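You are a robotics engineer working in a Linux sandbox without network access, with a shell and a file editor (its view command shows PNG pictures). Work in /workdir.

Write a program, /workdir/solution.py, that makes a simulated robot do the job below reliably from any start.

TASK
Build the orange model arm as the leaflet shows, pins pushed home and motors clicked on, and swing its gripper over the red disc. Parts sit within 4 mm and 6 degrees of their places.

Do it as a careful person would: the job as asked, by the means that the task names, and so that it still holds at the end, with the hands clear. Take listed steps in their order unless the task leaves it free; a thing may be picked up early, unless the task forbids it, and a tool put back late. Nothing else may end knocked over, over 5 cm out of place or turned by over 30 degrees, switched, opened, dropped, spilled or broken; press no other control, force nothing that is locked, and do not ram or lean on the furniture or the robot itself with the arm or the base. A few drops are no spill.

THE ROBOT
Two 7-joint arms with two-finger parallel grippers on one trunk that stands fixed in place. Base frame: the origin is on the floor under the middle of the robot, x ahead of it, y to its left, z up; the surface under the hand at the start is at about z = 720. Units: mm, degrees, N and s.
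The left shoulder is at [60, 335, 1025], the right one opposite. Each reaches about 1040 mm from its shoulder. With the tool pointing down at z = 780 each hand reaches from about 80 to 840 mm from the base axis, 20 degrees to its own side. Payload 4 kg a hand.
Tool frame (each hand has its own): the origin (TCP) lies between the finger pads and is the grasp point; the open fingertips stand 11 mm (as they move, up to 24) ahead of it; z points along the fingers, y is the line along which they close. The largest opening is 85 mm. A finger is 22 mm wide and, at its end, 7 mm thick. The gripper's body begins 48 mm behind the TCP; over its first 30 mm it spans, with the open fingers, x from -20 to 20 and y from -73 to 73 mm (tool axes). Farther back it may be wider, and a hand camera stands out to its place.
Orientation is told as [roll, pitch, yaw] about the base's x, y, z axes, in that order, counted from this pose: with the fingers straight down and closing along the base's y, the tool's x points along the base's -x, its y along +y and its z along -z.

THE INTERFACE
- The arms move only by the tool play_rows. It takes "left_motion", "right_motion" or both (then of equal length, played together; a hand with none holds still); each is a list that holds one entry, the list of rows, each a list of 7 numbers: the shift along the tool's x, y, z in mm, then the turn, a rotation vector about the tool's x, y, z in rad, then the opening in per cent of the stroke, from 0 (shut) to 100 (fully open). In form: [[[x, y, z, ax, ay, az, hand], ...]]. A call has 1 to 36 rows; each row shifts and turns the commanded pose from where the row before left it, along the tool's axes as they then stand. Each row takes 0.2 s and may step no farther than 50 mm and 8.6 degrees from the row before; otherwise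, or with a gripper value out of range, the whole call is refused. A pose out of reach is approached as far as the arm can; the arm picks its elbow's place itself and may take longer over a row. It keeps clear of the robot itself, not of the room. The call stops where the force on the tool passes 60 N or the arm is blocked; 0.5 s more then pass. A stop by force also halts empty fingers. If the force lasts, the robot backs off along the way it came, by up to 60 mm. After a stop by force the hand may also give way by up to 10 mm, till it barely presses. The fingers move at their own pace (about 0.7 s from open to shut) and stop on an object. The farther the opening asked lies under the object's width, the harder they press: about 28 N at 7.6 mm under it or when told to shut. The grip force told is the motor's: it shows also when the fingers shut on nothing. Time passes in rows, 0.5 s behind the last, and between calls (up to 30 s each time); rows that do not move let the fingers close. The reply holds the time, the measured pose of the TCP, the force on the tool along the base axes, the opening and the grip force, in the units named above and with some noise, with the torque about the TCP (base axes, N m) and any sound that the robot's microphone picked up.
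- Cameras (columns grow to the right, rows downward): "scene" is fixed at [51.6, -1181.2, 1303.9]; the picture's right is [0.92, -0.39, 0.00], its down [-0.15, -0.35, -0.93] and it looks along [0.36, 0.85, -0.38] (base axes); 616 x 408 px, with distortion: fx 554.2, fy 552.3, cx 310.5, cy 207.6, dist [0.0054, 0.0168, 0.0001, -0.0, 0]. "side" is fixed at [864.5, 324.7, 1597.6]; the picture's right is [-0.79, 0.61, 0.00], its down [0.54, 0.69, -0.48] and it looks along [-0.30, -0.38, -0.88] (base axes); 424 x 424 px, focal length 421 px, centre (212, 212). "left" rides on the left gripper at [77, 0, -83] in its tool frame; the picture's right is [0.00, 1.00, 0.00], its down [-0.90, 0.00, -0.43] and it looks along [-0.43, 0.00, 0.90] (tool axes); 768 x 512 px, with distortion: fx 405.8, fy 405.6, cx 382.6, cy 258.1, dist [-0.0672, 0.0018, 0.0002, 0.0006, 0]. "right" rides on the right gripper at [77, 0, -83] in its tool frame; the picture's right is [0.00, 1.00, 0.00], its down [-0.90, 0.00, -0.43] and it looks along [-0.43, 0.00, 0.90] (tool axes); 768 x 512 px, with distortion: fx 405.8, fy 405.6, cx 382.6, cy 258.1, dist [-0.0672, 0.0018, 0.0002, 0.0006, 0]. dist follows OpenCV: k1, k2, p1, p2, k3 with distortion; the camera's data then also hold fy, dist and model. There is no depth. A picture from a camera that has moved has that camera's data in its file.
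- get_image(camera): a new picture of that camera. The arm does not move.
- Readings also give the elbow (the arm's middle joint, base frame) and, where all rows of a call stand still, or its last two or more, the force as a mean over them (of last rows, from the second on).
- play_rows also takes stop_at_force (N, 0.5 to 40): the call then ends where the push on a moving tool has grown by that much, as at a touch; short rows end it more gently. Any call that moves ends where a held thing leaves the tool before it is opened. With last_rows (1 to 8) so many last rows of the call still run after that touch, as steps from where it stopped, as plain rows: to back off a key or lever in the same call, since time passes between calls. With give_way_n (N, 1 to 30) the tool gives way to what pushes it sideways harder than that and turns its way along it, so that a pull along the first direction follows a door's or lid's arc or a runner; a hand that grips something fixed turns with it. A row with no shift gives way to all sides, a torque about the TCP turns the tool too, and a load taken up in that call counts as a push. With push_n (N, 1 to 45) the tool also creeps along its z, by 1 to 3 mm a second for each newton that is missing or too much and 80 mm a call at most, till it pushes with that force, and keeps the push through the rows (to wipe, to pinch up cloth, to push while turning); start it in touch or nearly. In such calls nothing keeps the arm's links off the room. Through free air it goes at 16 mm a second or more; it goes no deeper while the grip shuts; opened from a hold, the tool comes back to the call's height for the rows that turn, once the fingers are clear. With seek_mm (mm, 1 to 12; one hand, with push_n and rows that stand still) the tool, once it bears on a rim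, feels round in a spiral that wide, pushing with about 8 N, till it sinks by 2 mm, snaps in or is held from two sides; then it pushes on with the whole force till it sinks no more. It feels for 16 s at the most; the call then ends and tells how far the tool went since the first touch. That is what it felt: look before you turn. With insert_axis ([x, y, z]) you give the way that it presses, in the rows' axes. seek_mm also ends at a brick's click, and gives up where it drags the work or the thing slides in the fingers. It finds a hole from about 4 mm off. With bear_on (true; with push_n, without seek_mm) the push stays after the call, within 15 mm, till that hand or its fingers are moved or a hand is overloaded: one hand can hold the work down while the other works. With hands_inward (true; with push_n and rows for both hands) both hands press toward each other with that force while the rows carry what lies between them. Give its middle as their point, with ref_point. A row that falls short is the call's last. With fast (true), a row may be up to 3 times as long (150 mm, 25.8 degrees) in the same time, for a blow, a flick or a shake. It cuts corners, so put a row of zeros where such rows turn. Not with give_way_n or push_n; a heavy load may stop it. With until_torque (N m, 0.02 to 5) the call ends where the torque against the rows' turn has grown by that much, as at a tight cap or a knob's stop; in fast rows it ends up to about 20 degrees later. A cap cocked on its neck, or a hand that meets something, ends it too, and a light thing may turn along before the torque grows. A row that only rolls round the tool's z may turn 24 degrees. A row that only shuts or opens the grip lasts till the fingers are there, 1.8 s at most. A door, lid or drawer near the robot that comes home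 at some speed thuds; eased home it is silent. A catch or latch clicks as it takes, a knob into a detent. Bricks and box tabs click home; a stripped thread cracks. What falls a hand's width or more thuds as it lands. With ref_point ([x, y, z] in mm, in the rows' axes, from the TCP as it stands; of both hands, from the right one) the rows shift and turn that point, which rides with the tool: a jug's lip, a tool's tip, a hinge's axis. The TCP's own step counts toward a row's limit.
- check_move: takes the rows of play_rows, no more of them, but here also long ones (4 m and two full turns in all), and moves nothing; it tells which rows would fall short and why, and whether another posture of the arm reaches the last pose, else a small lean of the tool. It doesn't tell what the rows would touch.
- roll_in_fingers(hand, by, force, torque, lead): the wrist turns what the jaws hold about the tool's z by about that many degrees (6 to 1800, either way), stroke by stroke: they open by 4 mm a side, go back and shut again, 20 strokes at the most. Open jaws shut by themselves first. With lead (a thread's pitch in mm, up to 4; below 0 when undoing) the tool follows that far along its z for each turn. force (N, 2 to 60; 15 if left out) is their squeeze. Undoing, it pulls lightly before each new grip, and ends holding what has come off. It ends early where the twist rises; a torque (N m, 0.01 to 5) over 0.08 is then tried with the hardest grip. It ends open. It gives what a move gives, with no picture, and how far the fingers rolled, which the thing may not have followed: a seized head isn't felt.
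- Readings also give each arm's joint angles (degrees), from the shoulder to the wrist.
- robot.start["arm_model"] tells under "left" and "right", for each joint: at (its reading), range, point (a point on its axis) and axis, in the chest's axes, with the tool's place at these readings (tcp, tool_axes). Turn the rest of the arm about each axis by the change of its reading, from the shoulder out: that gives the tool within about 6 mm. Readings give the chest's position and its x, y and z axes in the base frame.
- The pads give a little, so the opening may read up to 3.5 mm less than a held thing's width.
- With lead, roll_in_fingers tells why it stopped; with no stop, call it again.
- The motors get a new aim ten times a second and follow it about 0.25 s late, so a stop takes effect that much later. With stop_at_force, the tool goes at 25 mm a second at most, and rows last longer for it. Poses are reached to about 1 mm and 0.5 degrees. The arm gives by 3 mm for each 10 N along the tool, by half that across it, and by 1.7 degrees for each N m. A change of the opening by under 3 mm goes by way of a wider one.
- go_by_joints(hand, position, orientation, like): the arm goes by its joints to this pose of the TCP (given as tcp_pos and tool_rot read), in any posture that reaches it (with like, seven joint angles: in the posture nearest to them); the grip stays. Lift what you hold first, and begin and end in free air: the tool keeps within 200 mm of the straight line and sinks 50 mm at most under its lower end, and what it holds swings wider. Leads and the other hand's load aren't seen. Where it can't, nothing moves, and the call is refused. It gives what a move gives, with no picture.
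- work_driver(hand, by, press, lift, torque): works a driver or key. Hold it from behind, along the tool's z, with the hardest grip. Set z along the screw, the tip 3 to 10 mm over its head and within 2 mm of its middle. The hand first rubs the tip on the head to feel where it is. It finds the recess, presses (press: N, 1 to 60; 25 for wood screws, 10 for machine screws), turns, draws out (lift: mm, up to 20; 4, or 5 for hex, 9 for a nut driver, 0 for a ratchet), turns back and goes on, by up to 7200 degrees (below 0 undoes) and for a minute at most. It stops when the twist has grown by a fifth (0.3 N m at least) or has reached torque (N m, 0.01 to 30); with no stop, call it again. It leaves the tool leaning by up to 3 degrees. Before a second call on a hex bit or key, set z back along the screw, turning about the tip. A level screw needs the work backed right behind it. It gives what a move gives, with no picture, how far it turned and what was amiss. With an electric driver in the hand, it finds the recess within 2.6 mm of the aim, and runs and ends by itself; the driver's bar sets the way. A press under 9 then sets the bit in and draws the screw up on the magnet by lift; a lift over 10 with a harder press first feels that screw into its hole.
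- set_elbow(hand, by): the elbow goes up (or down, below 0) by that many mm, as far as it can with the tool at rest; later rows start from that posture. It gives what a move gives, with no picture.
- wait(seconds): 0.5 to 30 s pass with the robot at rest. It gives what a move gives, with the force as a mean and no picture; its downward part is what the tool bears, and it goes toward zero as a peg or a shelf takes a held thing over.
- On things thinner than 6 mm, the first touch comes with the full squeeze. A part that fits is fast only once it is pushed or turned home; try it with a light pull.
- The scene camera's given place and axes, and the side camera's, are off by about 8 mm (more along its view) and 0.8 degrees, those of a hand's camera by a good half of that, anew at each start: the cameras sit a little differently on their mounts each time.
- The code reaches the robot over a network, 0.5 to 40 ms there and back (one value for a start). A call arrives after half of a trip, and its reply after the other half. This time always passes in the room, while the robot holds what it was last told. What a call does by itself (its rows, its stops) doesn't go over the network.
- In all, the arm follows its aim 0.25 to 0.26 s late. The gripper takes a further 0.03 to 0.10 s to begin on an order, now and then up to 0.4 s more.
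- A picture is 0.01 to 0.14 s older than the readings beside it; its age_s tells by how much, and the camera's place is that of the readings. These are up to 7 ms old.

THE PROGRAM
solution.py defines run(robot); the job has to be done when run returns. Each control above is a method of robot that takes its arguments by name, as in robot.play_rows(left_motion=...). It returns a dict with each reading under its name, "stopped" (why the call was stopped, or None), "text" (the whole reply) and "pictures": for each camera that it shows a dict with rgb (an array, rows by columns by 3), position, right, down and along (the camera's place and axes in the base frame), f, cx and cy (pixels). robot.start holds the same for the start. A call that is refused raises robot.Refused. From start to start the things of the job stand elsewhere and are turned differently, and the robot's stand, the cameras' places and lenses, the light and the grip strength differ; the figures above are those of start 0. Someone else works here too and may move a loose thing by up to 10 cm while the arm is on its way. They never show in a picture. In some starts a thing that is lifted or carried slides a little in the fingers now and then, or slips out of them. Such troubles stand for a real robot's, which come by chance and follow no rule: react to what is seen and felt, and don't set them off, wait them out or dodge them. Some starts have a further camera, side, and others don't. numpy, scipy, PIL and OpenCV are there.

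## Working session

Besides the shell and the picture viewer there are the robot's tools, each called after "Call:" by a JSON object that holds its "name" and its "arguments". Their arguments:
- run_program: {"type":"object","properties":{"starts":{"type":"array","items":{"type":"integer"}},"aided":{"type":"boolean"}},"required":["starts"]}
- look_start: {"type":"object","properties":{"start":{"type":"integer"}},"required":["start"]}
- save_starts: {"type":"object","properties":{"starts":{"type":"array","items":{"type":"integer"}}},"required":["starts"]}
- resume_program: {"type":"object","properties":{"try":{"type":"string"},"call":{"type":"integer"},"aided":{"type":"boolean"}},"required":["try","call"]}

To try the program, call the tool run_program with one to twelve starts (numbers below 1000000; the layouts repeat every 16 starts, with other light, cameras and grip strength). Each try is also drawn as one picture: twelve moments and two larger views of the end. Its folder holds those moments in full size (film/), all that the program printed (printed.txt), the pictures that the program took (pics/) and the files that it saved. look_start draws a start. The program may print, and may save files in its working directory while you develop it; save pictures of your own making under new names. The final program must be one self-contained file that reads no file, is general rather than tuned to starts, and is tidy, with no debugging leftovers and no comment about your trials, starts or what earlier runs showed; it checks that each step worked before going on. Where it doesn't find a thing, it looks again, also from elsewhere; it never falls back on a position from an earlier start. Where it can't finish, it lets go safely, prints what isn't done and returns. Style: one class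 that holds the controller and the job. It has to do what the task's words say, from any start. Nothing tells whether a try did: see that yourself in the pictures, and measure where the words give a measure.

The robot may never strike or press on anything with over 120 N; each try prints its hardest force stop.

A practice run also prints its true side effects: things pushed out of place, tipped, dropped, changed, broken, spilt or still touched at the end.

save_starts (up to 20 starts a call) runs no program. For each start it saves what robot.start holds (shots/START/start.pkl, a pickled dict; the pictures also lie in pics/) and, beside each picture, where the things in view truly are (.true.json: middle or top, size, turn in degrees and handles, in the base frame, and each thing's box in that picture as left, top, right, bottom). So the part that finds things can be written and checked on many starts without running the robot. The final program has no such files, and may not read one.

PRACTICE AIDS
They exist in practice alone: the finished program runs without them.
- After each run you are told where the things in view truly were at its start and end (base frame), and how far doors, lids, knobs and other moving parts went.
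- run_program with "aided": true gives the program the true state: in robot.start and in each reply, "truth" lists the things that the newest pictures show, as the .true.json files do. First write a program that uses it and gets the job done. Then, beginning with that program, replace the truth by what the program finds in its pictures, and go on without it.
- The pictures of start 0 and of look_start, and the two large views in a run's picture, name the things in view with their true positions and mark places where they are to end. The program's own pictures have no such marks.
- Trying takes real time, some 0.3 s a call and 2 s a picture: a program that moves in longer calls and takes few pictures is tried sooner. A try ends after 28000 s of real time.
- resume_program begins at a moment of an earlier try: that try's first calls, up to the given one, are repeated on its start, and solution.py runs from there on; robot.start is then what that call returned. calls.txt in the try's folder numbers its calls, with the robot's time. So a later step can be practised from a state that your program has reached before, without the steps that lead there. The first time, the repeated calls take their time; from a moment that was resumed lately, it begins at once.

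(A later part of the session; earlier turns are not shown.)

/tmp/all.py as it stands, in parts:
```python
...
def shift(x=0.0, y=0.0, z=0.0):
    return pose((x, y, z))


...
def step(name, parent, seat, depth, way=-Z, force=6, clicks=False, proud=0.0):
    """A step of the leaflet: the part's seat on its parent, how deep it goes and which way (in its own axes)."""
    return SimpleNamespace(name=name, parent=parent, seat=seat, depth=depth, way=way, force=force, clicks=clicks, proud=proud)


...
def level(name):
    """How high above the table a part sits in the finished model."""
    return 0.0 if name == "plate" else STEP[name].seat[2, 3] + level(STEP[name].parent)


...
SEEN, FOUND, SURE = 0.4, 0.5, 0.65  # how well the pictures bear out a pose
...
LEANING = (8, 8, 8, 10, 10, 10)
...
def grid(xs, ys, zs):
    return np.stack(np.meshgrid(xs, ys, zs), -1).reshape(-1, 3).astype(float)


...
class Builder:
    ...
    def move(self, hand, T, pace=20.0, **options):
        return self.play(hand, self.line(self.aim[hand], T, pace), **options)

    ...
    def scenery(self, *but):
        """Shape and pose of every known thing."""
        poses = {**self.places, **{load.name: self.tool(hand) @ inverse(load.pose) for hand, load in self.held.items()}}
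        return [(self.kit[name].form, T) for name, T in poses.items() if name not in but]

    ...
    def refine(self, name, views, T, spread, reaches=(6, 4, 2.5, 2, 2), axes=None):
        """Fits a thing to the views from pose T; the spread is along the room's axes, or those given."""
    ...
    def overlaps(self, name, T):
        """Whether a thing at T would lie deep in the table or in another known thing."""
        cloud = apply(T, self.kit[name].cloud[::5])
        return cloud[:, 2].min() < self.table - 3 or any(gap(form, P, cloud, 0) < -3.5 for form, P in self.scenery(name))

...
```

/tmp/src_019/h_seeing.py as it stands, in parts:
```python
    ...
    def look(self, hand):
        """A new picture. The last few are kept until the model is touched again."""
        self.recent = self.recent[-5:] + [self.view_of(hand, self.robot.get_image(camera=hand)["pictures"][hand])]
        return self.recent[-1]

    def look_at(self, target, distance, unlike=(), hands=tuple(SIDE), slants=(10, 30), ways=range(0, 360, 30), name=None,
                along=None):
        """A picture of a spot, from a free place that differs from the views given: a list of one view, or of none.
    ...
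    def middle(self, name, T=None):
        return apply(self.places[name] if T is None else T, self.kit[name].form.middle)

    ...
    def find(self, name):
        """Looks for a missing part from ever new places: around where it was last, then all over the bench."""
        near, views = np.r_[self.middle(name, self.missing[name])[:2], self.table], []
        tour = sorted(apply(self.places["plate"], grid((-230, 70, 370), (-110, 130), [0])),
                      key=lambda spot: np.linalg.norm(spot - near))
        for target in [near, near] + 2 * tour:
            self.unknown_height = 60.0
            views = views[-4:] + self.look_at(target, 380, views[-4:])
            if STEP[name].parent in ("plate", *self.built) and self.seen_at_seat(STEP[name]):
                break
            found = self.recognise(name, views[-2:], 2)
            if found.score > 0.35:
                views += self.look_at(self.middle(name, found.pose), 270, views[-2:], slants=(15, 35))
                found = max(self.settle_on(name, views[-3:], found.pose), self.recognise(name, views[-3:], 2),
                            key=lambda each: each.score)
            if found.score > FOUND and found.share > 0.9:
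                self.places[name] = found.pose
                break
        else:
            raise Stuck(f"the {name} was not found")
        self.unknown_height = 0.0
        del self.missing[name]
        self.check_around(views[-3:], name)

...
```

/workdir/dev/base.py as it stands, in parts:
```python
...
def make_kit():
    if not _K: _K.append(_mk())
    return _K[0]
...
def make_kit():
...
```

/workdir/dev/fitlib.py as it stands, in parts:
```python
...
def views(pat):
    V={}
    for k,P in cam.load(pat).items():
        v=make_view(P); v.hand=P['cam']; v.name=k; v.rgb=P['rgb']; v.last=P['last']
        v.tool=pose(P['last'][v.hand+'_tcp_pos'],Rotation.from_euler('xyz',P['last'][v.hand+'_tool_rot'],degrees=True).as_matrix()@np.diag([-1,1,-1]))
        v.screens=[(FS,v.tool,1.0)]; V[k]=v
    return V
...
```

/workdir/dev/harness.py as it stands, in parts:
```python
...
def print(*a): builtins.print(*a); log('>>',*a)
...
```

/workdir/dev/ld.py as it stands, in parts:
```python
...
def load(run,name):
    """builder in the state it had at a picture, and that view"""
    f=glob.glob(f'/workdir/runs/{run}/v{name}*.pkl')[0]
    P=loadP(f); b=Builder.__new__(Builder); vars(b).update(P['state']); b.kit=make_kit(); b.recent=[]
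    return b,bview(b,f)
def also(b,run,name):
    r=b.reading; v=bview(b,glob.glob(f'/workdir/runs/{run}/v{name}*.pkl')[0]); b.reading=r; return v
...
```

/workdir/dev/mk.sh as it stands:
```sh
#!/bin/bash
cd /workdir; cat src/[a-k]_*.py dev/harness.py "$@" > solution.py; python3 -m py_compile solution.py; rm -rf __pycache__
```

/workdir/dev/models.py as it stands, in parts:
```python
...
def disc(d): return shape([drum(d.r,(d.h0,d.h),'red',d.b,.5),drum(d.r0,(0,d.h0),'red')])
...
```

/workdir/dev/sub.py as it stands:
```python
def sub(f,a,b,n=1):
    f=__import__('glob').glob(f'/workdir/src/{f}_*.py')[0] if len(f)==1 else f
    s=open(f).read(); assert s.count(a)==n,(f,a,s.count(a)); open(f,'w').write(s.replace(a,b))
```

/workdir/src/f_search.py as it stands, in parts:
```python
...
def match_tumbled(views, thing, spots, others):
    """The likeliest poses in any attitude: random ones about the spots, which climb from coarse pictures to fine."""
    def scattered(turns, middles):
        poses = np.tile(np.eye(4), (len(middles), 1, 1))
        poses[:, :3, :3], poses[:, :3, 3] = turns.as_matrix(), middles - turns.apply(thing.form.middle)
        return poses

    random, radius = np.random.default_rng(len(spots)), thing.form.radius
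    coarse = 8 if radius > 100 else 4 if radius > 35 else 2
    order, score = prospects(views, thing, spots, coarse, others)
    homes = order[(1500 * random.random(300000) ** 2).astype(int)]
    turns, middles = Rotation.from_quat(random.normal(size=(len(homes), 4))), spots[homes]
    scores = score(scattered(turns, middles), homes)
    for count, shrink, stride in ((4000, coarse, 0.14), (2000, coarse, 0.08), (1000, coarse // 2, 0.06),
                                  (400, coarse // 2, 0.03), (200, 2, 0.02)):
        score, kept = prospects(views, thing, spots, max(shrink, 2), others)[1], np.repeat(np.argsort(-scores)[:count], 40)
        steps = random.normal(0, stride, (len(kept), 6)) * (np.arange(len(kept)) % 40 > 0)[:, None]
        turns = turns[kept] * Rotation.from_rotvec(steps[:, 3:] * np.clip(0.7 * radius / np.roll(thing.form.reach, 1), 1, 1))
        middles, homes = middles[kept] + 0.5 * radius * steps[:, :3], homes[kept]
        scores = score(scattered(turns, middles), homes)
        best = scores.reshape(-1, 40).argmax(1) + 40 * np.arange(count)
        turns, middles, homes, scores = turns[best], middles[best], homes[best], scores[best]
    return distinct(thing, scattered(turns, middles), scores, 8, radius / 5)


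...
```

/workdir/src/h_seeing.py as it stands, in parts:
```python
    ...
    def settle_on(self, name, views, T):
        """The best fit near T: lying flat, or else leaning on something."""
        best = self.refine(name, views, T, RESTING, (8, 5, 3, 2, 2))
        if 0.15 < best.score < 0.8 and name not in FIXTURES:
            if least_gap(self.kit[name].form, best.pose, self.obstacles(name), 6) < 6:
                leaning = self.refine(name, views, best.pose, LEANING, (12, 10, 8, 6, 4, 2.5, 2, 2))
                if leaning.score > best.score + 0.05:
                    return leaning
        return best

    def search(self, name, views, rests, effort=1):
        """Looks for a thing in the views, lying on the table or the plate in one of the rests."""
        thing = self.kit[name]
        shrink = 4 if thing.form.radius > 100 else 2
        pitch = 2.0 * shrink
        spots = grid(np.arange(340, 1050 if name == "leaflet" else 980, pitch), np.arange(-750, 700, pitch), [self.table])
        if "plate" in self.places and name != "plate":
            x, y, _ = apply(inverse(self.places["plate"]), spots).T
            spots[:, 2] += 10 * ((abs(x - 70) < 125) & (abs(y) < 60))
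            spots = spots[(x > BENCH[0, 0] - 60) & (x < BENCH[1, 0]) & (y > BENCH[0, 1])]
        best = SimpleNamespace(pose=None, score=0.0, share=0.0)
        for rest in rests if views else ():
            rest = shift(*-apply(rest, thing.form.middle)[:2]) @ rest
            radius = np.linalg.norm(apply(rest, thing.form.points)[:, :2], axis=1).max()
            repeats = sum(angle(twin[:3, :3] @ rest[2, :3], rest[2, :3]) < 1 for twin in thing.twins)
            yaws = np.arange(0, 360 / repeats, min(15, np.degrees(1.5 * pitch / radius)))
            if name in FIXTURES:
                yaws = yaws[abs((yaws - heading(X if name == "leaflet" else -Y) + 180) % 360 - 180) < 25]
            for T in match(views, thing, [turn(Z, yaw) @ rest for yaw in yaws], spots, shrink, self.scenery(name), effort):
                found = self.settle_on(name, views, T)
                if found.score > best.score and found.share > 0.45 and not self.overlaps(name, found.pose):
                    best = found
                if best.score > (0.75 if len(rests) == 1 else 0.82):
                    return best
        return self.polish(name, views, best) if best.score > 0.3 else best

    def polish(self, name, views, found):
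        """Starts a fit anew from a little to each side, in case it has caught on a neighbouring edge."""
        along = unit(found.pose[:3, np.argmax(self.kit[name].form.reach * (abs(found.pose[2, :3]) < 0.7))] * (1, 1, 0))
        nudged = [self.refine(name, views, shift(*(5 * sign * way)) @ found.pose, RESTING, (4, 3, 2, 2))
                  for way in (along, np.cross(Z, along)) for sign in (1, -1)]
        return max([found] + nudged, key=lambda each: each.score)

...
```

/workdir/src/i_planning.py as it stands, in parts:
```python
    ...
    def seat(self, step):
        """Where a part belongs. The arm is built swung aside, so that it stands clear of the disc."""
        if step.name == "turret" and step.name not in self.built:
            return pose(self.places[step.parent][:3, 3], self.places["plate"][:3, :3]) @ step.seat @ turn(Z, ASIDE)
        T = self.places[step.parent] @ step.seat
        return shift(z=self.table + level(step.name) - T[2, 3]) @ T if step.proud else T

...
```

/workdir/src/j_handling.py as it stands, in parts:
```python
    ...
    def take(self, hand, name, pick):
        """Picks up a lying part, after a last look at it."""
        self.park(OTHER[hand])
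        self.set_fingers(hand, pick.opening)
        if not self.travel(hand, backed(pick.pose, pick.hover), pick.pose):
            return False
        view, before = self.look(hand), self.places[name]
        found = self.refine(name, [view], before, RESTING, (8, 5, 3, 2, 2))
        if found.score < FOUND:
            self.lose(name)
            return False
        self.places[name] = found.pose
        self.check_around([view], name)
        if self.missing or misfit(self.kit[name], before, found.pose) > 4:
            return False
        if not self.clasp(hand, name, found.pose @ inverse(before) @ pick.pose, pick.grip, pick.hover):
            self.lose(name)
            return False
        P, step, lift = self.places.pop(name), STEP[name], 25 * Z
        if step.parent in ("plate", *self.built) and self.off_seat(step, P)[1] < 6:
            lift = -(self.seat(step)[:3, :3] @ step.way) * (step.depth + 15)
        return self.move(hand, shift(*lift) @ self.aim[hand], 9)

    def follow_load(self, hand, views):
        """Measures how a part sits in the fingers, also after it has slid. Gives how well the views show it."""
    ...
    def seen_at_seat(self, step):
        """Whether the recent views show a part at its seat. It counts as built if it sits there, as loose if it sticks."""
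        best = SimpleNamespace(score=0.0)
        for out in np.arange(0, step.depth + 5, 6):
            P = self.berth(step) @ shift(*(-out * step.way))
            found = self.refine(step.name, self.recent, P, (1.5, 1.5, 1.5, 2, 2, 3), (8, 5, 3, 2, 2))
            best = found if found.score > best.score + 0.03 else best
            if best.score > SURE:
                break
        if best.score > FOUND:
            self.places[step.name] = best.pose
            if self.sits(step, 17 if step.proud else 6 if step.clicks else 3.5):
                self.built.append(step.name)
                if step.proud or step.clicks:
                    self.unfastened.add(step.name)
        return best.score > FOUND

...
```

```bash
cd /workdir && cat src/g_builder.py; cat dev/harness.py dev/x3.py dev/t43.py dev/ld.py
```

```text
# ---------------------------------------------------------------- the job

OTHER = {"left": "right", "right": "left"}
OPEN = 85.0
HOVER = 70.0
ASIDE = -25.0
FIXTURES = ("plate", "stand", "leaflet")
SWINGING = ("turret", "lower arm", "forearm")
SEEN, FOUND, SURE = 0.4, 0.5, 0.65  # how well the pictures bear out a pose
BENCH = np.array([(-340, -240), (500, 300)])  # corners of this workplace in the plate's axes

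# How sure a pose is before a fit: mm along and degrees about three axes.
RESTING = (15, 15, 0.03, 0.03, 0.03, 12)
LEANING = (8, 8, 8, 10, 10, 10)
GRIPPED = (3, 0.3, 3, 1, 6, 1)
SEATED = (1, 1, 0.5, 1, 1, 3)
SWUNG = (3, 3, 1, 1.5, 1.5, 3)


class Stuck(Exception):
    """The job cannot go on."""


def cheapest(costs, judge, bound=np.inf):
    """The best option below the bound, where judge(k) makes option k with a cost of at least costs[k], or None."""
    best = None
    for k in np.argsort(costs):
        if costs[k] >= bound:
            break
        option = judge(k)
        if option and option.cost < bound:
            best, bound = option, option.cost
    return best


def grid(xs, ys, zs):
    return np.stack(np.meshgrid(xs, ys, zs), -1).reshape(-1, 3).astype(float)


def backed(T, distance):
    """A tool pose drawn back along the fingers."""
    return T @ shift(z=-distance)


class Builder:
    """Finds the parts of the model arm, puts them together as the leaflet shows, and swings the arm over the disc."""

    def __init__(self, robot):
        self.robot, self.reading = robot, robot.start
        self.kit = make_kit()
        self.arms = {hand: measure_arm(robot.start, hand) for hand in SIDE}
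        self.aim = {hand: self.tool(hand) for hand in SIDE}
        self.opening = dict.fromkeys(SIDE, OPEN)
        self.mounts = {hand: inverse(self.aim[hand]) @ told_pose(robot.start["pictures"][hand]) for hand in SIDE}
        self.table = 720.0
        self.unknown_height = 265.0
        self.places = {}
        self.held = {}
        self.missing = {}
        self.built = []
        self.unfastened = set()
        self.recent = []
        self.shunned = []
        self.misses = dict.fromkeys(STEP, 0)
        self.clicks = 0

    # ------------------------------------------------------------ moving

    def tool(self, hand):
        return from_angles(self.reading[hand + "_tcp_pos"], self.reading[hand + "_tool_rot"])

    def width(self, hand):
        return float(np.clip(self.reading[hand + "_grip_width"], 0, OPEN))

    def holder(self, name):
        return next((hand for hand, load in self.held.items() if load.name == name), None)

    def rows(self, hand, poses):
        chain = [self.aim[hand], *poses]
        return {hand + "_motion": [[[*map(float, to_step(inverse(a) @ b)), 100 * self.opening[hand] / OPEN]
                                    for a, b in zip(chain, poses)]]}

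    def play(self, hand, poses, **options):
        """Runs the tool through the poses. False if it was stopped, fell short or lost its load."""
        for first in range(0, len(poses), 36):
            self.reading = self.robot.play_rows(**self.rows(hand, poses[first:first + 36]), **options)
            self.clicks += sum("heard" in line and ("snap" in line or "click" in line)
                               for line in self.reading["text"].splitlines())
            through = not self.reading["stopped"] and "out of reach" not in self.reading["text"]
            self.aim[hand] = poses[first:first + 36][-1] if through and "push_n" not in options else self.tool(hand)
            if hand in self.held and not through and self.width(hand) < self.held[hand].width - 5:
                self.reading = self.robot.wait(seconds=0.7)
            for each in [each for each in self.held if self.width(each) < 2.5]:
                name = self.held.pop(each).name
                print(f"The {name} slipped out of the fingers.")
                self.missing[name], through = shift(*self.tool(each)[:2, 3], self.table) @ self.kit[name].rests[0], False
            if not through:
                return False
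        return True

    @staticmethod
    def line(A, B, pace=40.0, long_way=False):
        distance, degrees = apart(A, B)
        count = max(distance / pace, (360 - degrees if long_way else degrees) / 7, 1)
        while True:
            poses = between(A, B, int(np.ceil(count)), long_way)
            if max(apart(a, b)[1] for a, b in zip([A, *poses], poses)) < 8.3:
                return list(poses)
            count *= 1.15

    def move(self, hand, T, pace=20.0, **options):
        return self.play(hand, self.line(self.aim[hand], T, pace), **options)

    def set_fingers(self, hand, opening):
        if abs(opening - self.opening[hand]) > 0.5:
            self.opening[hand] = float(opening)
            self.play(hand, [self.aim[hand]] * 2)

    def creep(self, hand, T, way, stages):
        """Comes up to T along a way, correcting at each stage what friction in the joints has left over."""
        for count, back in enumerate((*stages, 0, 0, 0)):
            now = self.tool(hand)
            error = T[:3, 3] - now[:3, 3]
            if count > len(stages) and np.linalg.norm(np.cross(error, way)) < 0.45 and abs(error @ way) < 1:
                break
            self.aim[hand] = now
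            if not self.move(hand, shift(*(-way * back)) @ T, 10, stop_at_force=6):
                return False
        return True

    def strain(self, hand, poses):
        """What it costs the arm to hold each pose: tilt, joints near their limits, reaching across. inf: out of reach."""
        arm, poses = self.arms[hand], np.asarray(poses)
        flat = poses.reshape(-1, 4, 4)
        cost = np.full(len(flat), np.inf)
        wrist = flat[:, :3, 3] - arm.hand * flat[:, :3, 2]
        tilt, across = angle(flat[:, :3, 2], -Z), -arm.side * wrist[:, 1]
        near = (np.linalg.norm(wrist - arm.shoulder, axis=1) < arm.upper + arm.fore) & (tilt < 125) & (across < 260)
        if near.any():
            bent = postures(arm, flat[near])
            room = (bent.room - abs(np.degrees(SWIVELS) - 25) / 15).max(1)
            room = np.minimum(room, arm.limits[6, 1] - abs(bent.joints[:, USUAL, 6]))
            cost[near] = np.where(room > 3, (tilt[near] / 35) ** 2 + ramp(room, 15, 3) * 3
                                  + ramp(across[near], -150, 260) * 1.5, np.inf)
        return cost.reshape(poses.shape[:-2])

    def scenery(self, *but):
        """Shape and pose of every known thing."""
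        poses = {**self.places, **{load.name: self.tool(hand) @ inverse(load.pose) for hand, load in self.held.items()}}
        return [(self.kit[name].form, T) for name, T in poses.items() if name not in but]

    def obstacles(self, *but):
        """Points on every thing, a missing one where it was last, and fences where the neighbours' work begins."""
        clouds = [placed(self.kit[name], T) for name, T in {**self.places, **self.missing}.items() if name not in but]
        for xs in ((-420, -440), (500, 520, 560, 600)) if "plate" in self.places else ():
            fence = apply(self.places["plate"], grid(xs, np.arange(-100, 400, 15), np.arange(10, 101, 15)))
            clouds.append(SimpleNamespace(**extent(fence)))
        return clouds

    def height(self, form, T):
        return (form.points @ T[2, :3]).min() + T[2, 3] - self.table - self.unknown_height

    def bodies(self, hand, T):
        """The hand, and its load if it has one, each with its pose when the tool is at T."""
        loads = [self.held[hand]] if hand in self.held else []
        return [(hand_body(2 * round(self.width(hand) / 2)), T)] + [(self.kit[load.name], T @ inverse(load.pose))
                                                                    for load in loads]

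    def clearance(self, hand, T, clouds, limit):
        """How far the hand and its load would stay from the clouds and the table."""
        for body, P in self.bodies(hand, T):
            limit = least_gap(body.form, P, clouds, min(limit, self.height(body.form, P)))
        return limit

    def leg_maker(self, hand, start, goal, margin):
        """A function that gives the poses from A to B if the arm reaches them and keeps the margin, or else None."""
        arm, other = self.arms[hand], OTHER[hand]
        clouds = self.obstacles() + [placed(body, T) for body, T in self.bodies(other, self.tool(other))]
        ends = [(T, min(8, self.clearance(hand, T, clouds, 10) - 1.5)) for T in (start, goal)]
        least = min(1, postures(arm, start).room.max() - 1)

        def clear(T):
            need = min(margin, *(room + margin / 50 * (np.linalg.norm((T - end)[:2, 3]) + apart(T, end)[1])
                                 for end, room in ends))
            return self.clearance(hand, T, clouds, need + 1) > need

        def leg(A, B):
            for long_way in (False, True):
                poses = self.line(A, B, 16 + margin, long_way)
                bent = postures(arm, [A] + poses)
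                if bent.room.max(1).min() >= least and abs(np.diff(bent.joints[:, USUAL, 6])).max() < 200:
                    return poses if all(clear(T) for first in (2, 0, 1, 3) for T in poses[::-1][first::4]) else None

        return leg

    def routes(self, hand, start, goal, detours):
        """Ways from start to goal that keep clear of things: straight; up, across and down; or by random detours."""
        def joined(corners):
            legs = []
            for A, B in zip(corners, corners[1:]):
                legs.append(leg(A, B) if max(apart(A, B)) > 0.01 else [])
                if legs[-1] is None:
                    return []
            return [[T for poses in legs for T in poses + poses[-1:]]]

        leg = self.leg_maker(hand, start, goal, 22)
        yield from joined([start, goal])
        for lift in (0, 30, 60, 100, 150, 210):
            top = max(start[2, 3], goal[2, 3]) + lift
            yield from joined([start, *(shift(z=top - T[2, 3]) @ T for T in (start, goal)), goal])
        random, trees = np.random.default_rng(len(self.shunned)), ([[start]], [[goal]])
        for margin in (22, 14, 9, 9) if detours else ():
            leg = self.leg_maker(hand, start, goal, margin)
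            for side in 50 * (0, 1):
                chain, far = trees[side][random.integers(len(trees[side]))], trees[1 - side]
                inward = unit((self.arms[hand].shoulder - chain[-1][:3, 3]) * (1, 1, 0))
                way = random.uniform(30, 130) * (0.4 * inward + 0.4 * Z + random.normal(0, 0.5, 3))
                turned = between(chain[-1], far[0][0], 8, random.random() < 0.2)[random.integers(8)]
                T = pose(chain[-1][:3, 3] + way, (turned if random.random() < 0.4 else chain[-1])[:3, :3])
                if leg(chain[-1], T):
                    trees[side].append(chain + [T])
                    for rest in [far[0], far[-1], min(far, key=lambda each: sum(apart(each[-1], T)))][:len(far)]:
                        if leg(T, rest[-1]):
                            corners = (chain + [T] + rest[::-1])[::1 - 2 * side]
                            for k in range(len(corners) - 2, 0, -1):
                                if leg(corners[k - 1], corners[k + 1]):
                                    del corners[k]
                            yield from joined(corners)

    def reachable(self, hand, poses):
        try:
            reply = self.robot.check_move(**self.rows(hand, poses[:-2][::-(len(poses) // 34 + 1)][::-1] + poses[-2:]))
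        except self.robot.Refused:
            return False
        return not reply.get(hand + " hand would fall short")

    def route(self, hand, goal, beyond=(), detours=False):
        """The first of the routes to the goal that the arm can follow, on to the poses beyond; or None."""
        if apart(self.aim[hand], self.tool(hand))[0] > 3:
            self.aim[hand] = self.tool(hand)
        return next((poses for poses in itertools.islice(self.routes(hand, self.aim[hand], goal, detours), 8 if detours else 3)
                     if self.reachable(hand, poses + [goal, *beyond])), None)

    def home(self, hand):
        return from_angles((440, 520 * SIDE[hand], self.table + 390), (0, 0, 70 * SIDE[hand]))

    def flipped(self, hand):
        """Whether an arm's wrist or shoulder has flipped over, so that its joints end elsewhere than usual."""
        usual, joints = postures(self.arms[hand], self.tool(hand)).joints[0], self.reading[hand + "_joint angles"]
        return joints[5] < 0 or abs(usual - joints).max(1).min() > 70

    def unwind(self, hand):
        """Brings a flipped arm back into its usual posture, after swinging it up and aside about its shoulder."""
        start, goal, shoulder = self.tool(hand), self.home(hand), pose(self.arms[hand].shoulder)
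        here, there = apply(inverse(shoulder), [start[:3, 3], goal[:3, 3]])
        for part, rise in itertools.product((1, 0.6, 0.3, 0), (0, 50, -40)):
            if not self.flipped(hand):
                return
            toward = np.r_[(here + part * (there - here))[:2], there[2] + rise + 50 * (1 - part)]
            poses = self.route(hand, shoulder @ aligned(here, toward) @ inverse(shoulder) @ start)
            if poses is not None and self.play(hand, poses) and self.flipped(hand):
                with contextlib.suppress(self.robot.Refused):
                    self.reading = self.robot.go_by_joints(
                        hand=hand, position=goal[:3, 3].tolist(), orientation=to_angles(goal).tolist(),
                        like=postures(self.arms[hand], goal).joints[0, USUAL].tolist())
                    self.aim[hand] = self.tool(hand)

    def travel(self, hand, goal, *beyond):
        """Takes the hand through free air to the goal. False if it doesn't get there or loses its load."""
        loaded, poses = hand in self.held, self.route(hand, goal, beyond)
        if poses is None:
            self.unwind(hand)
            poses = self.route(hand, goal, beyond, detours=True)
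        if poses is None:
            self.shunned.append((hand, goal))
            return False
        return self.play(hand, poses) and apart(self.tool(hand), goal)[0] < 8 and loaded == (hand in self.held)

    def park(self, hand):
        """Takes a hand out of the other's way."""
        if apart(self.tool(hand), self.home(hand))[0] > 30 and self.travel(hand, self.home(hand)):
            self.unwind(hand)
        return apart(self.tool(hand), self.home(hand))[0] <= 30


# ================= dev harness
import pickle,time,os,traceback,copy,builtins,warnings; warnings.filterwarnings('ignore',message='Gimbal')
np.set_printoptions(suppress=True,linewidth=200,precision=1)
_log=open('log.txt','w',buffering=1)
def log(*a): builtins.print(*a,file=_log)
def print(*a): builtins.print(*a); log('>>',*a)
STATE=('arms','aim','opening','mounts','table','unknown_height','places','held','missing','built','clicks','unfastened','shunned','misses')
class Spy:
    def __init__(s,r): s.r=r; s.start=r.start; s.Refused=r.Refused; s.n=0; s.t=0; s.t0=time.time(); s.wall=0; s.depth=0
    def __getattr__(s,name):
        f=getattr(s.r,name)
        def call(**kw):
            t=time.time(); pad='  '*s.depth
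            try: L=f(**kw)
            except s.Refused as e: log(pad,'REFUSED',name,str(e)[:200]); s.n+=1; raise
            s.wall+=time.time()-t; s.n+=1; s.t=L.get('time',s.t)
            if name=='check_move':
                if any('fall short' in k and v for k,v in L.items()): log(pad,'check:',L['text'][:300].replace('\n',' | '))
            elif name!='get_image':
                h=kw.get('hand') or ('left' if 'left_motion' in kw else 'right')
                extra=[l[:260] for l in L['text'].split('\n') if not any(l.startswith(k) for k in('time','left_','right_','chest')) and 'joints allow' not in l]
                opt={k:(np.round(v,2).tolist()) for k,v in kw.items() if 'motion' not in k and k!='hand'}
                log(pad,f"#{s.n} {s.t:.0f}s/{time.time()-t:.1f} {h[0]} {len(kw.get(h+'_motion',[[]])[0])}",opt or '',L[h+'_tcp_pos'],L[h+'_tool_rot'],'F',L.get(h+'_mean force',L[h+'_force']),'w',L[h+'_grip_width'],L[h+'_gripper_force'],*extra,'J',np.round(L[h+'_joint angles']).astype(int))
            return L
        return call
def state_of(b): return {k:getattr(b,k) for k in STATE}
def dump_view(b,hand,P,name):
    P=dict(P); P['last']={k:v for k,v in b.reading.items() if k!='pictures'}; P['cam']=hand
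    P['state']=state_of(b)
    P['rgb']=cv2.imencode('.png',P['rgb'])[1]
    pickle.dump(P,open(name+'.pkl','wb'))
_view_of=Builder.view_of
def view_of(b,hand,P):
    v=_view_of(b,hand,P); v.name=f'v{b.robot.n:03d}{hand[0]}'
    if isinstance(b.robot,Spy): dump_view(b,hand,P,v.name); log('  '*b.robot.depth,'pic',v.name)
    return v
Builder.view_of=view_of
def brief(x):
    if isinstance(x,np.ndarray) and x.shape==(4,4): return f'<{x[:3,3]} {Rotation.from_matrix(x[:3,:3]).as_euler("xyz",degrees=True)}>'
    if isinstance(x,SimpleNamespace):
        if hasattr(x,'image'): return getattr(x,'name','view')
        if hasattr(x,'parent'): return x.name
        return '{'+' '.join(f'{k}={brief(v)}' for k,v in vars(x).items() if not callable(v))+'}'
    if isinstance(x,(list,tuple)): return '['+' '.join(brief(v) for v in x[:6])+']'
    if isinstance(x,(float,np.floating)): return f'{x:.2f}'
    return str(x)[:80]
def watch(*names,enter=True):
    for n in names:
        def mk(n,f):
            def g(b,*a,**k):
                r=b.robot; t=time.time(); w=r.wall
                if enter:
                    log('  '*r.depth+f'{n}(',*[brief(x) for x in a],f') @{r.n}')
                    if n in('assemble','swing','inspect'): pickle.dump((state_of(b),r.n),open(f's{r.n:03d}.pkl','wb'))
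                r.depth+=1
                try: out=f(b,*a,**k)
                finally: r.depth-=1
                if enter: log('  '*r.depth+f'={n}',brief(out),f'cpu {time.time()-t-r.wall+w:.1f}')
                else: log('  '*r.depth+f'{n}(',*[brief(x) for x in a[:2]],') =',brief(out),f'cpu {time.time()-t-r.wall+w:.1f}')
                return out
            return g
        if hasattr(Builder,n): setattr(Builder,n,mk(n,getattr(Builder,n)))
def resume(robot,f):
    b=Builder.__new__(Builder); st,n=pickle.load(open(f,'rb')); vars(b).update(st)
    b.robot=Spy(robot); b.robot.n=n; b.reading=robot.start; b.kit=make_kit(); b.recent=[]; return b
watch('find_fixture','tour','survey','find','assemble','take','pass_over','lay_down','move_aside','make_room','inspect','insert','follow_load','follow','lose','look_at','check_seat','approach','squeeze','press','swing','line_up','push_in','tipped'); watch('recognise','plan','plan_passing',enter=False)
_refine=Builder.refine
def refine(b,name,views,T,*a,**k):
    r=_refine(b,name,views,T,*a,**k)
    import sys
    if sys._getframe(1).f_code.co_name not in('settle_on','polish','<listcomp>','recognise','survey'):
        d=to_step(inverse(T)@r.pose); log('  '*b.robot.depth,'refine',name,f'{r.score:.2f} {r.share:.2f}',brief(r.pose),'d',d[:3],d[3:]*57.3)
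    return r
Builder.refine=refine

def seats(b):
    for n in b.built: log('   seat',n,np.array(b.off_seat(STEP[n],b.places[n])),brief(b.places[n]))
def finish(b):
    r=b.robot
    pickle.dump((state_of(b),r.n),open(f's{r.n:03d}.pkl','wb')); seats(b)
    print('built',len(b.built),'real',round(time.time()-r.t0),'robot',round(r.wall))
def run(robot):
    r=Spy(robot); b=Builder(r)
    try: b.run()
    except Exception as e: log(traceback.format_exc()); print('EXC',repr(e))
    if 'gripper' in b.built: log('swing left',b.swing_left())
    finish(b)
exec(open('dev/ld.py').read())
run='021_start26'
b,v=load(run,'299'); names=[os.path.basename(f)[1:4] for f in sorted(glob.glob(f'runs/{run}/v3*.pkl'))]
V=[v]+[also(b,run,n) for n in names]
name='forearm'; thing=b.kit[name]
for k in range(2,min(len(V),8)):
    t=time.time(); views=V[max(0,k-3):k]
    near=np.array([640.,-112,720]); r=thing.form.radius
    spots=near+grid(np.arange(-250,251,r/10),np.arange(-250,251,r/10),np.arange(10,120,r/10))
    C=match_tumbled(views,thing,spots,b.scenery(name)); t1=time.time()-t
    R=[b.refine(name,views,T,LEANING,(12,10,8,6,4,2.5,2,2)) for T in C]
    print([x.name for x in views],f'{t1:.1f}s {time.time()-t:.1f}',[(round(f.score,2)) for f in R]); f=max(R,key=lambda f:f.score); print('   ',b.middle(name,f.pose),br(f.pose),round(f.share,2))
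exec(open('/workdir/dev/base.py').read())
def load(run,name):
    """builder in the state it had at a picture, and that view"""
    f=glob.glob(f'/workdir/runs/{run}/v{name}*.pkl')[0]
    P=loadP(f); b=Builder.__new__(Builder); vars(b).update(P['state']); b.kit=make_kit(); b.recent=[]
    return b,bview(b,f)
def also(b,run,name):
    r=b.reading; v=bview(b,glob.glob(f'/workdir/runs/{run}/v{name}*.pkl')[0]); b.reading=r; return v
def br(T): return f'<{T[:3,3].round(1)} {Rotation.from_matrix(T[:3,:3]).as_euler("xyz",degrees=True).round(1)}>'
```

```bash
cd /workdir && cat dev/sub.py && python3 - <<'E'
exec(open('dev/sub.py').read())
sub('f',"Rotation.from_rotvec(steps[:, 3:] * np.clip(0.7 * radius / np.roll(thing.form.reach, 1), 1, 1))","Rotation.from_rotvec(steps[:, 3:])")
sub('h','''    def polish(self''','''    def search_tumbled(self, name, views, near):
        """Looks about a spot for a part that has fallen and lies on something or leans on it."""
        thing, best = self.kit[name], NOTHING
        pitch = max(thing.form.radius / 10, 4)
        spots = near + grid(*[np.arange(-250, 251, pitch)] * 2, np.arange(10, 120, pitch))
        for T in match_tumbled(views, thing, spots, self.scenery(name)):
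            found = self.refine(name, views, T, LEANING, WIDE)
            if found.score > best.score and found.share > 0.9 and not self.overlaps(name, found.pose):
                best = found
        return best

    def polish(self''')
sub('h',"best = SimpleNamespace(pose=None, score=0.0, share=0.0)","best = NOTHING")
sub('h',"LEANING, (12, 10, 8, 6, 4, 2.5, 2, 2))","LEANING, WIDE)")
sub('j',"best = SimpleNamespace(score=0.0)","best = NOTHING")
sub('g',"SWUNG = (3, 3, 1, 1.5, 1.5, 3)\n","""SWUNG = (3, 3, 1, 1.5, 1.5, 3)

# How far from a thing's outline each step of a fit looks for edges (pixels).
NEAR = (8, 5, 3, 2, 2)
WIDE = (12, 10, 8, 6, 4, 2.5, 2, 2)
NOTHING = SimpleNamespace(pose=None, score=0.0, share=0.0)
""")
E
grep -n "(8, 5, 3, 2, 2)" src/*.py; sed -n 60,138p src/c_vision.py
```

```text
def sub(f,a,b,n=1):
    f=__import__('glob').glob(f'/workdir/src/{f}_*.py')[0] if len(f)==1 else f
    s=open(f).read(); assert s.count(a)==n,(f,a,s.count(a)); open(f,'w').write(s.replace(a,b))
src/g_builder.py:22:NEAR = (8, 5, 3, 2, 2)
src/h_seeing.py:75:        best = self.refine(name, views, T, RESTING, (8, 5, 3, 2, 2))
src/j_handling.py:32:        found = self.refine(name, [view], before, RESTING, (8, 5, 3, 2, 2))
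src/j_handling.py:53:        found = self.refine(load.name, views, T, GRIPPED, (8, 5, 3, 2, 2), tool)
src/j_handling.py:154:        found = self.refine(name, self.recent, T, spread, (8, 5, 3, 2, 2))
src/j_handling.py:199:            found = self.refine(step.name, self.recent, P, (1.5, 1.5, 1.5, 2, 2, 3), (8, 5, 3, 2, 2))
src/j_handling.py:272:        found = max((self.refine(name, views, shift(*(far * way)) @ T, (3, 3, 1, 4, 4, 4), (8, 5, 3, 2, 2))
        return shown.mean() ** 2 / max(np.linalg.norm(local.mean(0)), 250)

    return sorted(views, key=merit)[-count:] if len(views) > count else views


def trace(view, form, T, others=(), spacing=4.0):
    """The visible edge points of a shape at pose T, with their pixels and outward normals in the picture."""
    C = inverse(view.camera) @ T
    eye = inverse(C)[:3, 3]
    distance = np.linalg.norm(eye - form.middle)
    line = outline(form, eye, max(spacing * distance / view.focal[0], form.radius / 50))
    uv = pixels(view, apply(C, line.points))
    keep = inside(view, uv) & (apply(C, line.points)[:, 2] > 20)
    keep[keep] = ~covered(view, apply(T, line.points[keep]), others)
    line = SimpleNamespace(**{name: value[keep] for name, value in vars(line).items()})
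    line.uv, line.local, line.C, line.zoom = uv[keep], apply(C, line.points), C, max(1, 250 / distance)
    along = unit(pixels(view, apply(C, line.points + 0.2 * line.along)) - line.uv)
    normal = np.c_[-along[:, 1], along[:, 0]]
    outward = np.sum((pixels(view, apply(C, line.points + 0.2 * line.outward)) - line.uv) * normal, 1)
    line.normal = normal * np.where(outward < 0, -1, 1)[:, None]
    return line


def find_edges(view, line, reach):
    """For each edge point, the offset (pixels) and strength of the likeliest edge across it."""
    reach = round(2 * reach * line.zoom) / 2
    offsets = np.arange(-reach - 1.5, reach + 1.6, 0.5)
    along = line.normal[:, ::-1] * (1, -1)
    across = line.uv[:, None] + offsets[:, None] * line.normal[:, None]
    profile = sum(sample(view.image, across + k * along[:, None]) for k in (-1.2, 0, 1.2)) / 3
    slope = np.sqrt(np.mean((profile[:, 2:] - profile[:, :-2]) ** 2, 2))
    before, here, after = slope[:, :-2], slope[:, 1:-1], slope[:, 2:]
    offsets = offsets[2:-2]
    merit = ((here >= before) & (here > after)) * here / (here + 12) * np.exp(-0.7 * (offsets / reach) ** 2)
    rows, best = np.arange(len(merit)), merit.argmax(1)
    before, here, after = before[rows, best], here[rows, best], after[rows, best]
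    found = merit[rows, best] > 0
    fine = np.clip(0.25 * (after - before) / np.maximum(2 * here - before - after, 1e-6), -0.5, 0.5)
    return offsets[best] + fine * found, here * found


def edge_equations(view, line, reach):
    """Offsets of the edges, their weights, and their slopes by the shape's pose and by the camera's."""
    offset, strength = find_edges(view, line, reach)
    x, y, z = line.local.T
    nx, ny = (line.normal * view.focal).T
    push = np.c_[nx, ny, -(nx * x + ny * y) / z] / z[:, None] / line.zoom
    own = push @ line.C[:3, :3]
    return SimpleNamespace(offset=offset / line.zoom, weight=line.weight * np.clip((strength - 1.5) / 6, 0, 1),
                           by_shape=np.c_[own, np.cross(line.points, own)],
                           by_camera=-np.c_[push, np.cross(line.local, push)])


def robust_step(slopes, offset, weight, information, pull, scale):
    """One step of a least-squares fit that ignores stray edges."""
    step = np.zeros(len(information))
    for _ in range(5):
        w = weight / (1 + ((offset - slopes @ step) / scale) ** 2) ** 2 / (0.6 + scale) ** 2
        normal = slopes.T @ (w[:, None] * slopes) + information
        step = np.linalg.solve(normal, slopes.T @ (w * offset) + information @ pull)
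    return step


def fit(views, form, T, spread, others=(), reaches=(6, 4, 2.5, 2, 2), frame=np.eye(4)):
    """Draws a shape onto the edges in the views. The spread (mm, degrees) is how sure T is, along the frame's axes."""
    start, to_frame = T @ frame, inverse(frame)
    information = np.diag(1 / np.r_[spread[:3], np.radians(spread[3:])] ** 2)
    carry = np.kron(np.eye(2), frame[:3, :3])
    carry[:3, 3:] = np.cross(frame[:3, 3], frame[:3, :3].T).T
    for reach in reaches:
        rows = [edge_equations(view, line, reach) for view in views
                for line in [trace(view, form, T, others)] if len(line.uv) > 3]
        if not rows:
            break
        slopes, offset, weight = (np.concatenate([getattr(row, name) for row in rows])
                                  for name in ("by_shape", "offset", "weight"))
        step = robust_step(slopes @ carry, offset, weight, information, to_step(inverse(T @ frame) @ start), reach / 2.5)
        T = T @ frame @ from_step(step) @ to_frame
    return T
```

```bash
cd /workdir && python3 - <<'E'
exec(open('dev/sub.py').read())
import re
for f in ('src/h_seeing.py','src/j_handling.py'):
    s=open(f).read(); open(f,'w').write(s.replace("(8, 5, 3, 2, 2)","NEAR"))
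sub('h','''        for target in [near, near] + 2 * tour:
            self.unknown_height = 60.0
            views''','''        radius = self.kit[name].form.radius
        self.unknown_height = np.clip(2 * radius, 60, 120)
        for target in 3 * [near] + 2 * tour:
            views''')
sub('h','''            if found.score > 0.35:
                views += self.look_at(self.middle(name, found.pose), 270, views[-2:], slants=(15, 35))
''','''            if found.score < SURE and len(views) > 1:
                found = max(found, self.search_tumbled(name, views[-3:], target), key=lambda each: each.score)
            if found.score > 0.35:
                views += self.look_at(self.middle(name, found.pose), 255 + radius / 2, views[-2:], slants=(15, 35))
''')
sub('j','''        return self.move(hand, shift(*lift) @ self.aim[hand], 9)
''','''        if self.move(hand, shift(*lift) @ self.aim[hand], 9):
            self.follow_load(hand, [self.look(hand)])
        return hand in self.held
''')
sub('i',"return shift(z=self.table + level(step.name) - T[2, 3]) @ T if step.proud else T","return shift(z=self.table + level(step.name) + 0.7 - T[2, 3]) @ T if step.proud else T")
E
grep -n "self.seat(" src/*.py; cat dev/base.py; python3 - <<'E'
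exec(open('/workdir/dev/base.py').read())
k=make_kit()
for n,t in k.items(): print(n,round(t.form.radius,1),len(t.grips))
E
```

```text
src/i_planning.py:13:        return self.seat(step) @ shift(*(-step.proud * step.way))
src/j_handling.py:45:            lift = -(self.seat(step)[:3, :3] @ step.way) * (step.depth + 15)
src/j_handling.py:185:        thing, own = self.kit[step.name], inverse(self.seat(step)) @ T
src/j_handling.py:217:                self.look_at(self.middle(step.name, self.seat(step)), 240, self.recent, slants=(35, 55), name=step.name)
src/j_handling.py:306:        P = self.seat(STEP[name]) if STEP[name].proud else self.places[name]
src/j_handling.py:326:        way = self.seat(step)[:3, :3] @ step.way
src/j_handling.py:337:                self.places[step.name] = self.seat(step)
import os; os.environ['OMP_NUM_THREADS']=os.environ['OPENBLAS_NUM_THREADS']='1'
import glob,pickle,time,json,sys
_src=''.join(open(f).read() for f in sorted(glob.glob('/workdir/src/[a-k]_*.py'))); open('/tmp/all.py','w').write(_src); exec(compile(_src,'/tmp/all.py','exec'))
sys.path.insert(0,'/workdir/dev'); import cam
np.set_printoptions(suppress=True,linewidth=170,precision=2)
def dots(v,forms,c=None,r=None,size=500):
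    if c is None: M=np.array([[-1,0,767.],[0,-1,511]]); sz=(768,512)
    else:
        uv=pixels(v,apply(inverse(v.camera),c)); s=r*v.focal[0]/apply(inverse(v.camera),c)[2]; k=size/(2*s)
        M=np.array([[-k,0,size/2+k*uv[0]],[0,-k,size/2+k*uv[1]]]); sz=(size,size)
    im=cv2.warpAffine(v.rgb,M,sz,flags=cv2.INTER_CUBIC)
    for f,T in forms:
        l=trace(v,f,T,spacing=2.5 if c is not None else 4)
        for p,rim in zip(l.uv@M[:,:2].T+M[:,2],l.rim): cv2.circle(im,tuple(int(round(x*8)) for x in p),7,(0,255,0) if rim else (0,255,255),-1,cv2.LINE_AA,3)
    return im
def pview(P,mount=None):
    v=make_view(P); v.hand=P['cam']; v.rgb=P['rgb']; v.last=P['last']
    v.tool=from_angles(P['last'][v.hand+'_tcp_pos'],P['last'][v.hand+'_tool_rot']); v.opening=P['last'][v.hand+'_grip_width']
    if mount: v.camera=v.told@mount[v.hand]
    return v
_mk=make_kit; _K=[]
def make_kit():
    if not _K: _K.append(_mk())
    return _K[0]
class Fake:
    """kinematic stand-in"""
    class Refused(Exception): pass
    def __init__(s,start):
        s.start=start; s.L={k:v for k,v in start.items() if k!='pictures'}; s.n=0; s.rows=0
    def play_rows(s,**kw):
        s.L=dict(s.L); s.n+=1
        for h in SIDE:
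            if h+'_motion' in kw:
                T=from_angles(s.L[h+'_tcp_pos'],s.L[h+'_tool_rot'])
                assert len(kw[h+'_motion'][0])<=36
                for r in kw[h+'_motion'][0]:
                    assert np.linalg.norm(r[:3])<=50 and np.degrees(np.linalg.norm(r[3:6]))<=8.6,r
                    T=T@from_step(np.array(r)); s.rows+=1
                s.L[h+'_tcp_pos']=T[:3,3].tolist(); s.L[h+'_tool_rot']=to_angles(T).tolist(); s.L[h+'_grip_width']=r[6]*.85
        return s.L
    def check_move(s,**kw): return {}
    def get_image(s,camera):
        P=dict(s.start['pictures'][camera]); C=from_angles(s.L[camera+'_tcp_pos'],s.L[camera+'_tool_rot'])@CAMERA
        P.update(position=C[:3,3],right=C[:3,0],down=C[:3,1],along=C[:3,2]); return {'pictures':{camera:P}}
def shot(k): return pickle.load(open(f'/workdir/shots/{k}/start.pkl','rb'))
def loadP(f):
    P=pickle.load(open(f,'rb'))
    if P['rgb'].ndim!=3: P['rgb']=cv2.imdecode(P['rgb'],1)
    return P
def bview(b,f):
    P=loadP(f); b.reading=P['last']; v=b.view_of(P['cam'],P); v.rgb=v.image.clip(0,255).astype(np.uint8); v.name=os.path.basename(f)[:-4]; v.state=P['state']; return v
def truth(k):
    out=[]
    for f in glob.glob(f'/workdir/shots/{k%16}/pics/*.true.json'):
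        for t in json.load(open(f))['things']:
            if not any(o['name']==t['name'] and o['centre']==t['centre'] for o in out): out.append(t)
    return out
NAMES={'disc post':'post','disc cradle':'cradle','model disc':'disc','arm pedestal':'pedestal','arm turret':'turret','lower arm':'lower arm','forearm':'forearm','model gripper':'gripper','cable conduit':'conduit'}
def make_kit():
    import hashlib
    h=hashlib.md5(b''.join(open(f,'rb').read() for f in sorted(glob.glob('/workdir/src/[ade]_*.py')))).hexdigest()
    f=f'/tmp/kit_{h}.pkl'
    if not _K:
        if not os.path.exists(f): pickle.dump(_mk(),open(f,'wb'))
        _K.append(pickle.load(open(f,'rb')))
    return _K[0]
plate 138.9 0
stand 106.1 0
leaflet 265.7 0
forearm 118.1 214
lower arm 65.8 278
turret 46.8 232
disc 30.4 48
blue motor 19.2 120
pedestal 37.1 53
conduit 53.1 102
shoulder pin 25.7 113
elbow pin 25.7 113
black motor 19.2 120
gripper 43.5 464
cradle 24.9 48
post 37.6 103
```

```bash
cd /workdir && python3 - <<'E'
exec(open('dev/sub.py').read())
sub('i','''        """Where a part belongs. The arm is built swung aside, so that it stands clear of the disc."""
''','''        """Where a part belongs. The arm is built swung aside, so that it stands clear of the disc.

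        A pin's seat is put a little high, since a joint can rise to take it in, but cannot sink.
        """
''')
E
bash dev/mk.sh dev/x3.py; cat > /tmp/t_survey.py <<'E'
exec(open('/workdir/dev/ld.py').read())
run='021_start26'
b,v=load(run,'299'); names=[os.path.basename(f)[1:4] for f in sorted(glob.glob(f'runs/{run}/v3*.pkl'))]
V=[v]+[also(b,run,n) for n in names]
for k in range(2,min(len(V),8)):
    t=time.time(); views=V[max(0,k-3):k]
    f=b.search_tumbled('forearm',views,np.array([640.,-112,720]))
    print([x.name for x in views],f'{time.time()-t:.1f}',f.score,f.share, f.pose is not None and b.middle('forearm',f.pose))
E
python3 /tmp/t_survey.py
```

```text
['v299r', 'v302r'] 9.5 0.8076039959847351 1.0645957906787271 [ 576.76 -130.54  790.59]
['v299r', 'v302r', 'v306r'] 12.8 0.8230981263454957 1.4606040522779826 [ 576.52 -130.29  790.8 ]
['v302r', 'v306r', 'v309r'] 9.3 0.0 0.0 False
['v306r', 'v309r', 'v315l'] 9.6 0.24692863194295303 1.463435260237559 [ 551.49 -115.4   812.09]
['v309r', 'v315l', 'v318l'] 9.3 0.810407657594446 1.3290081081241643 [ 576.37 -130.19  790.78]
['v315l', 'v318l', 'v321l'] 8.1 0.27563316858149467 0.9898441467369709 [ 657.44 -100.89  836.96]
```

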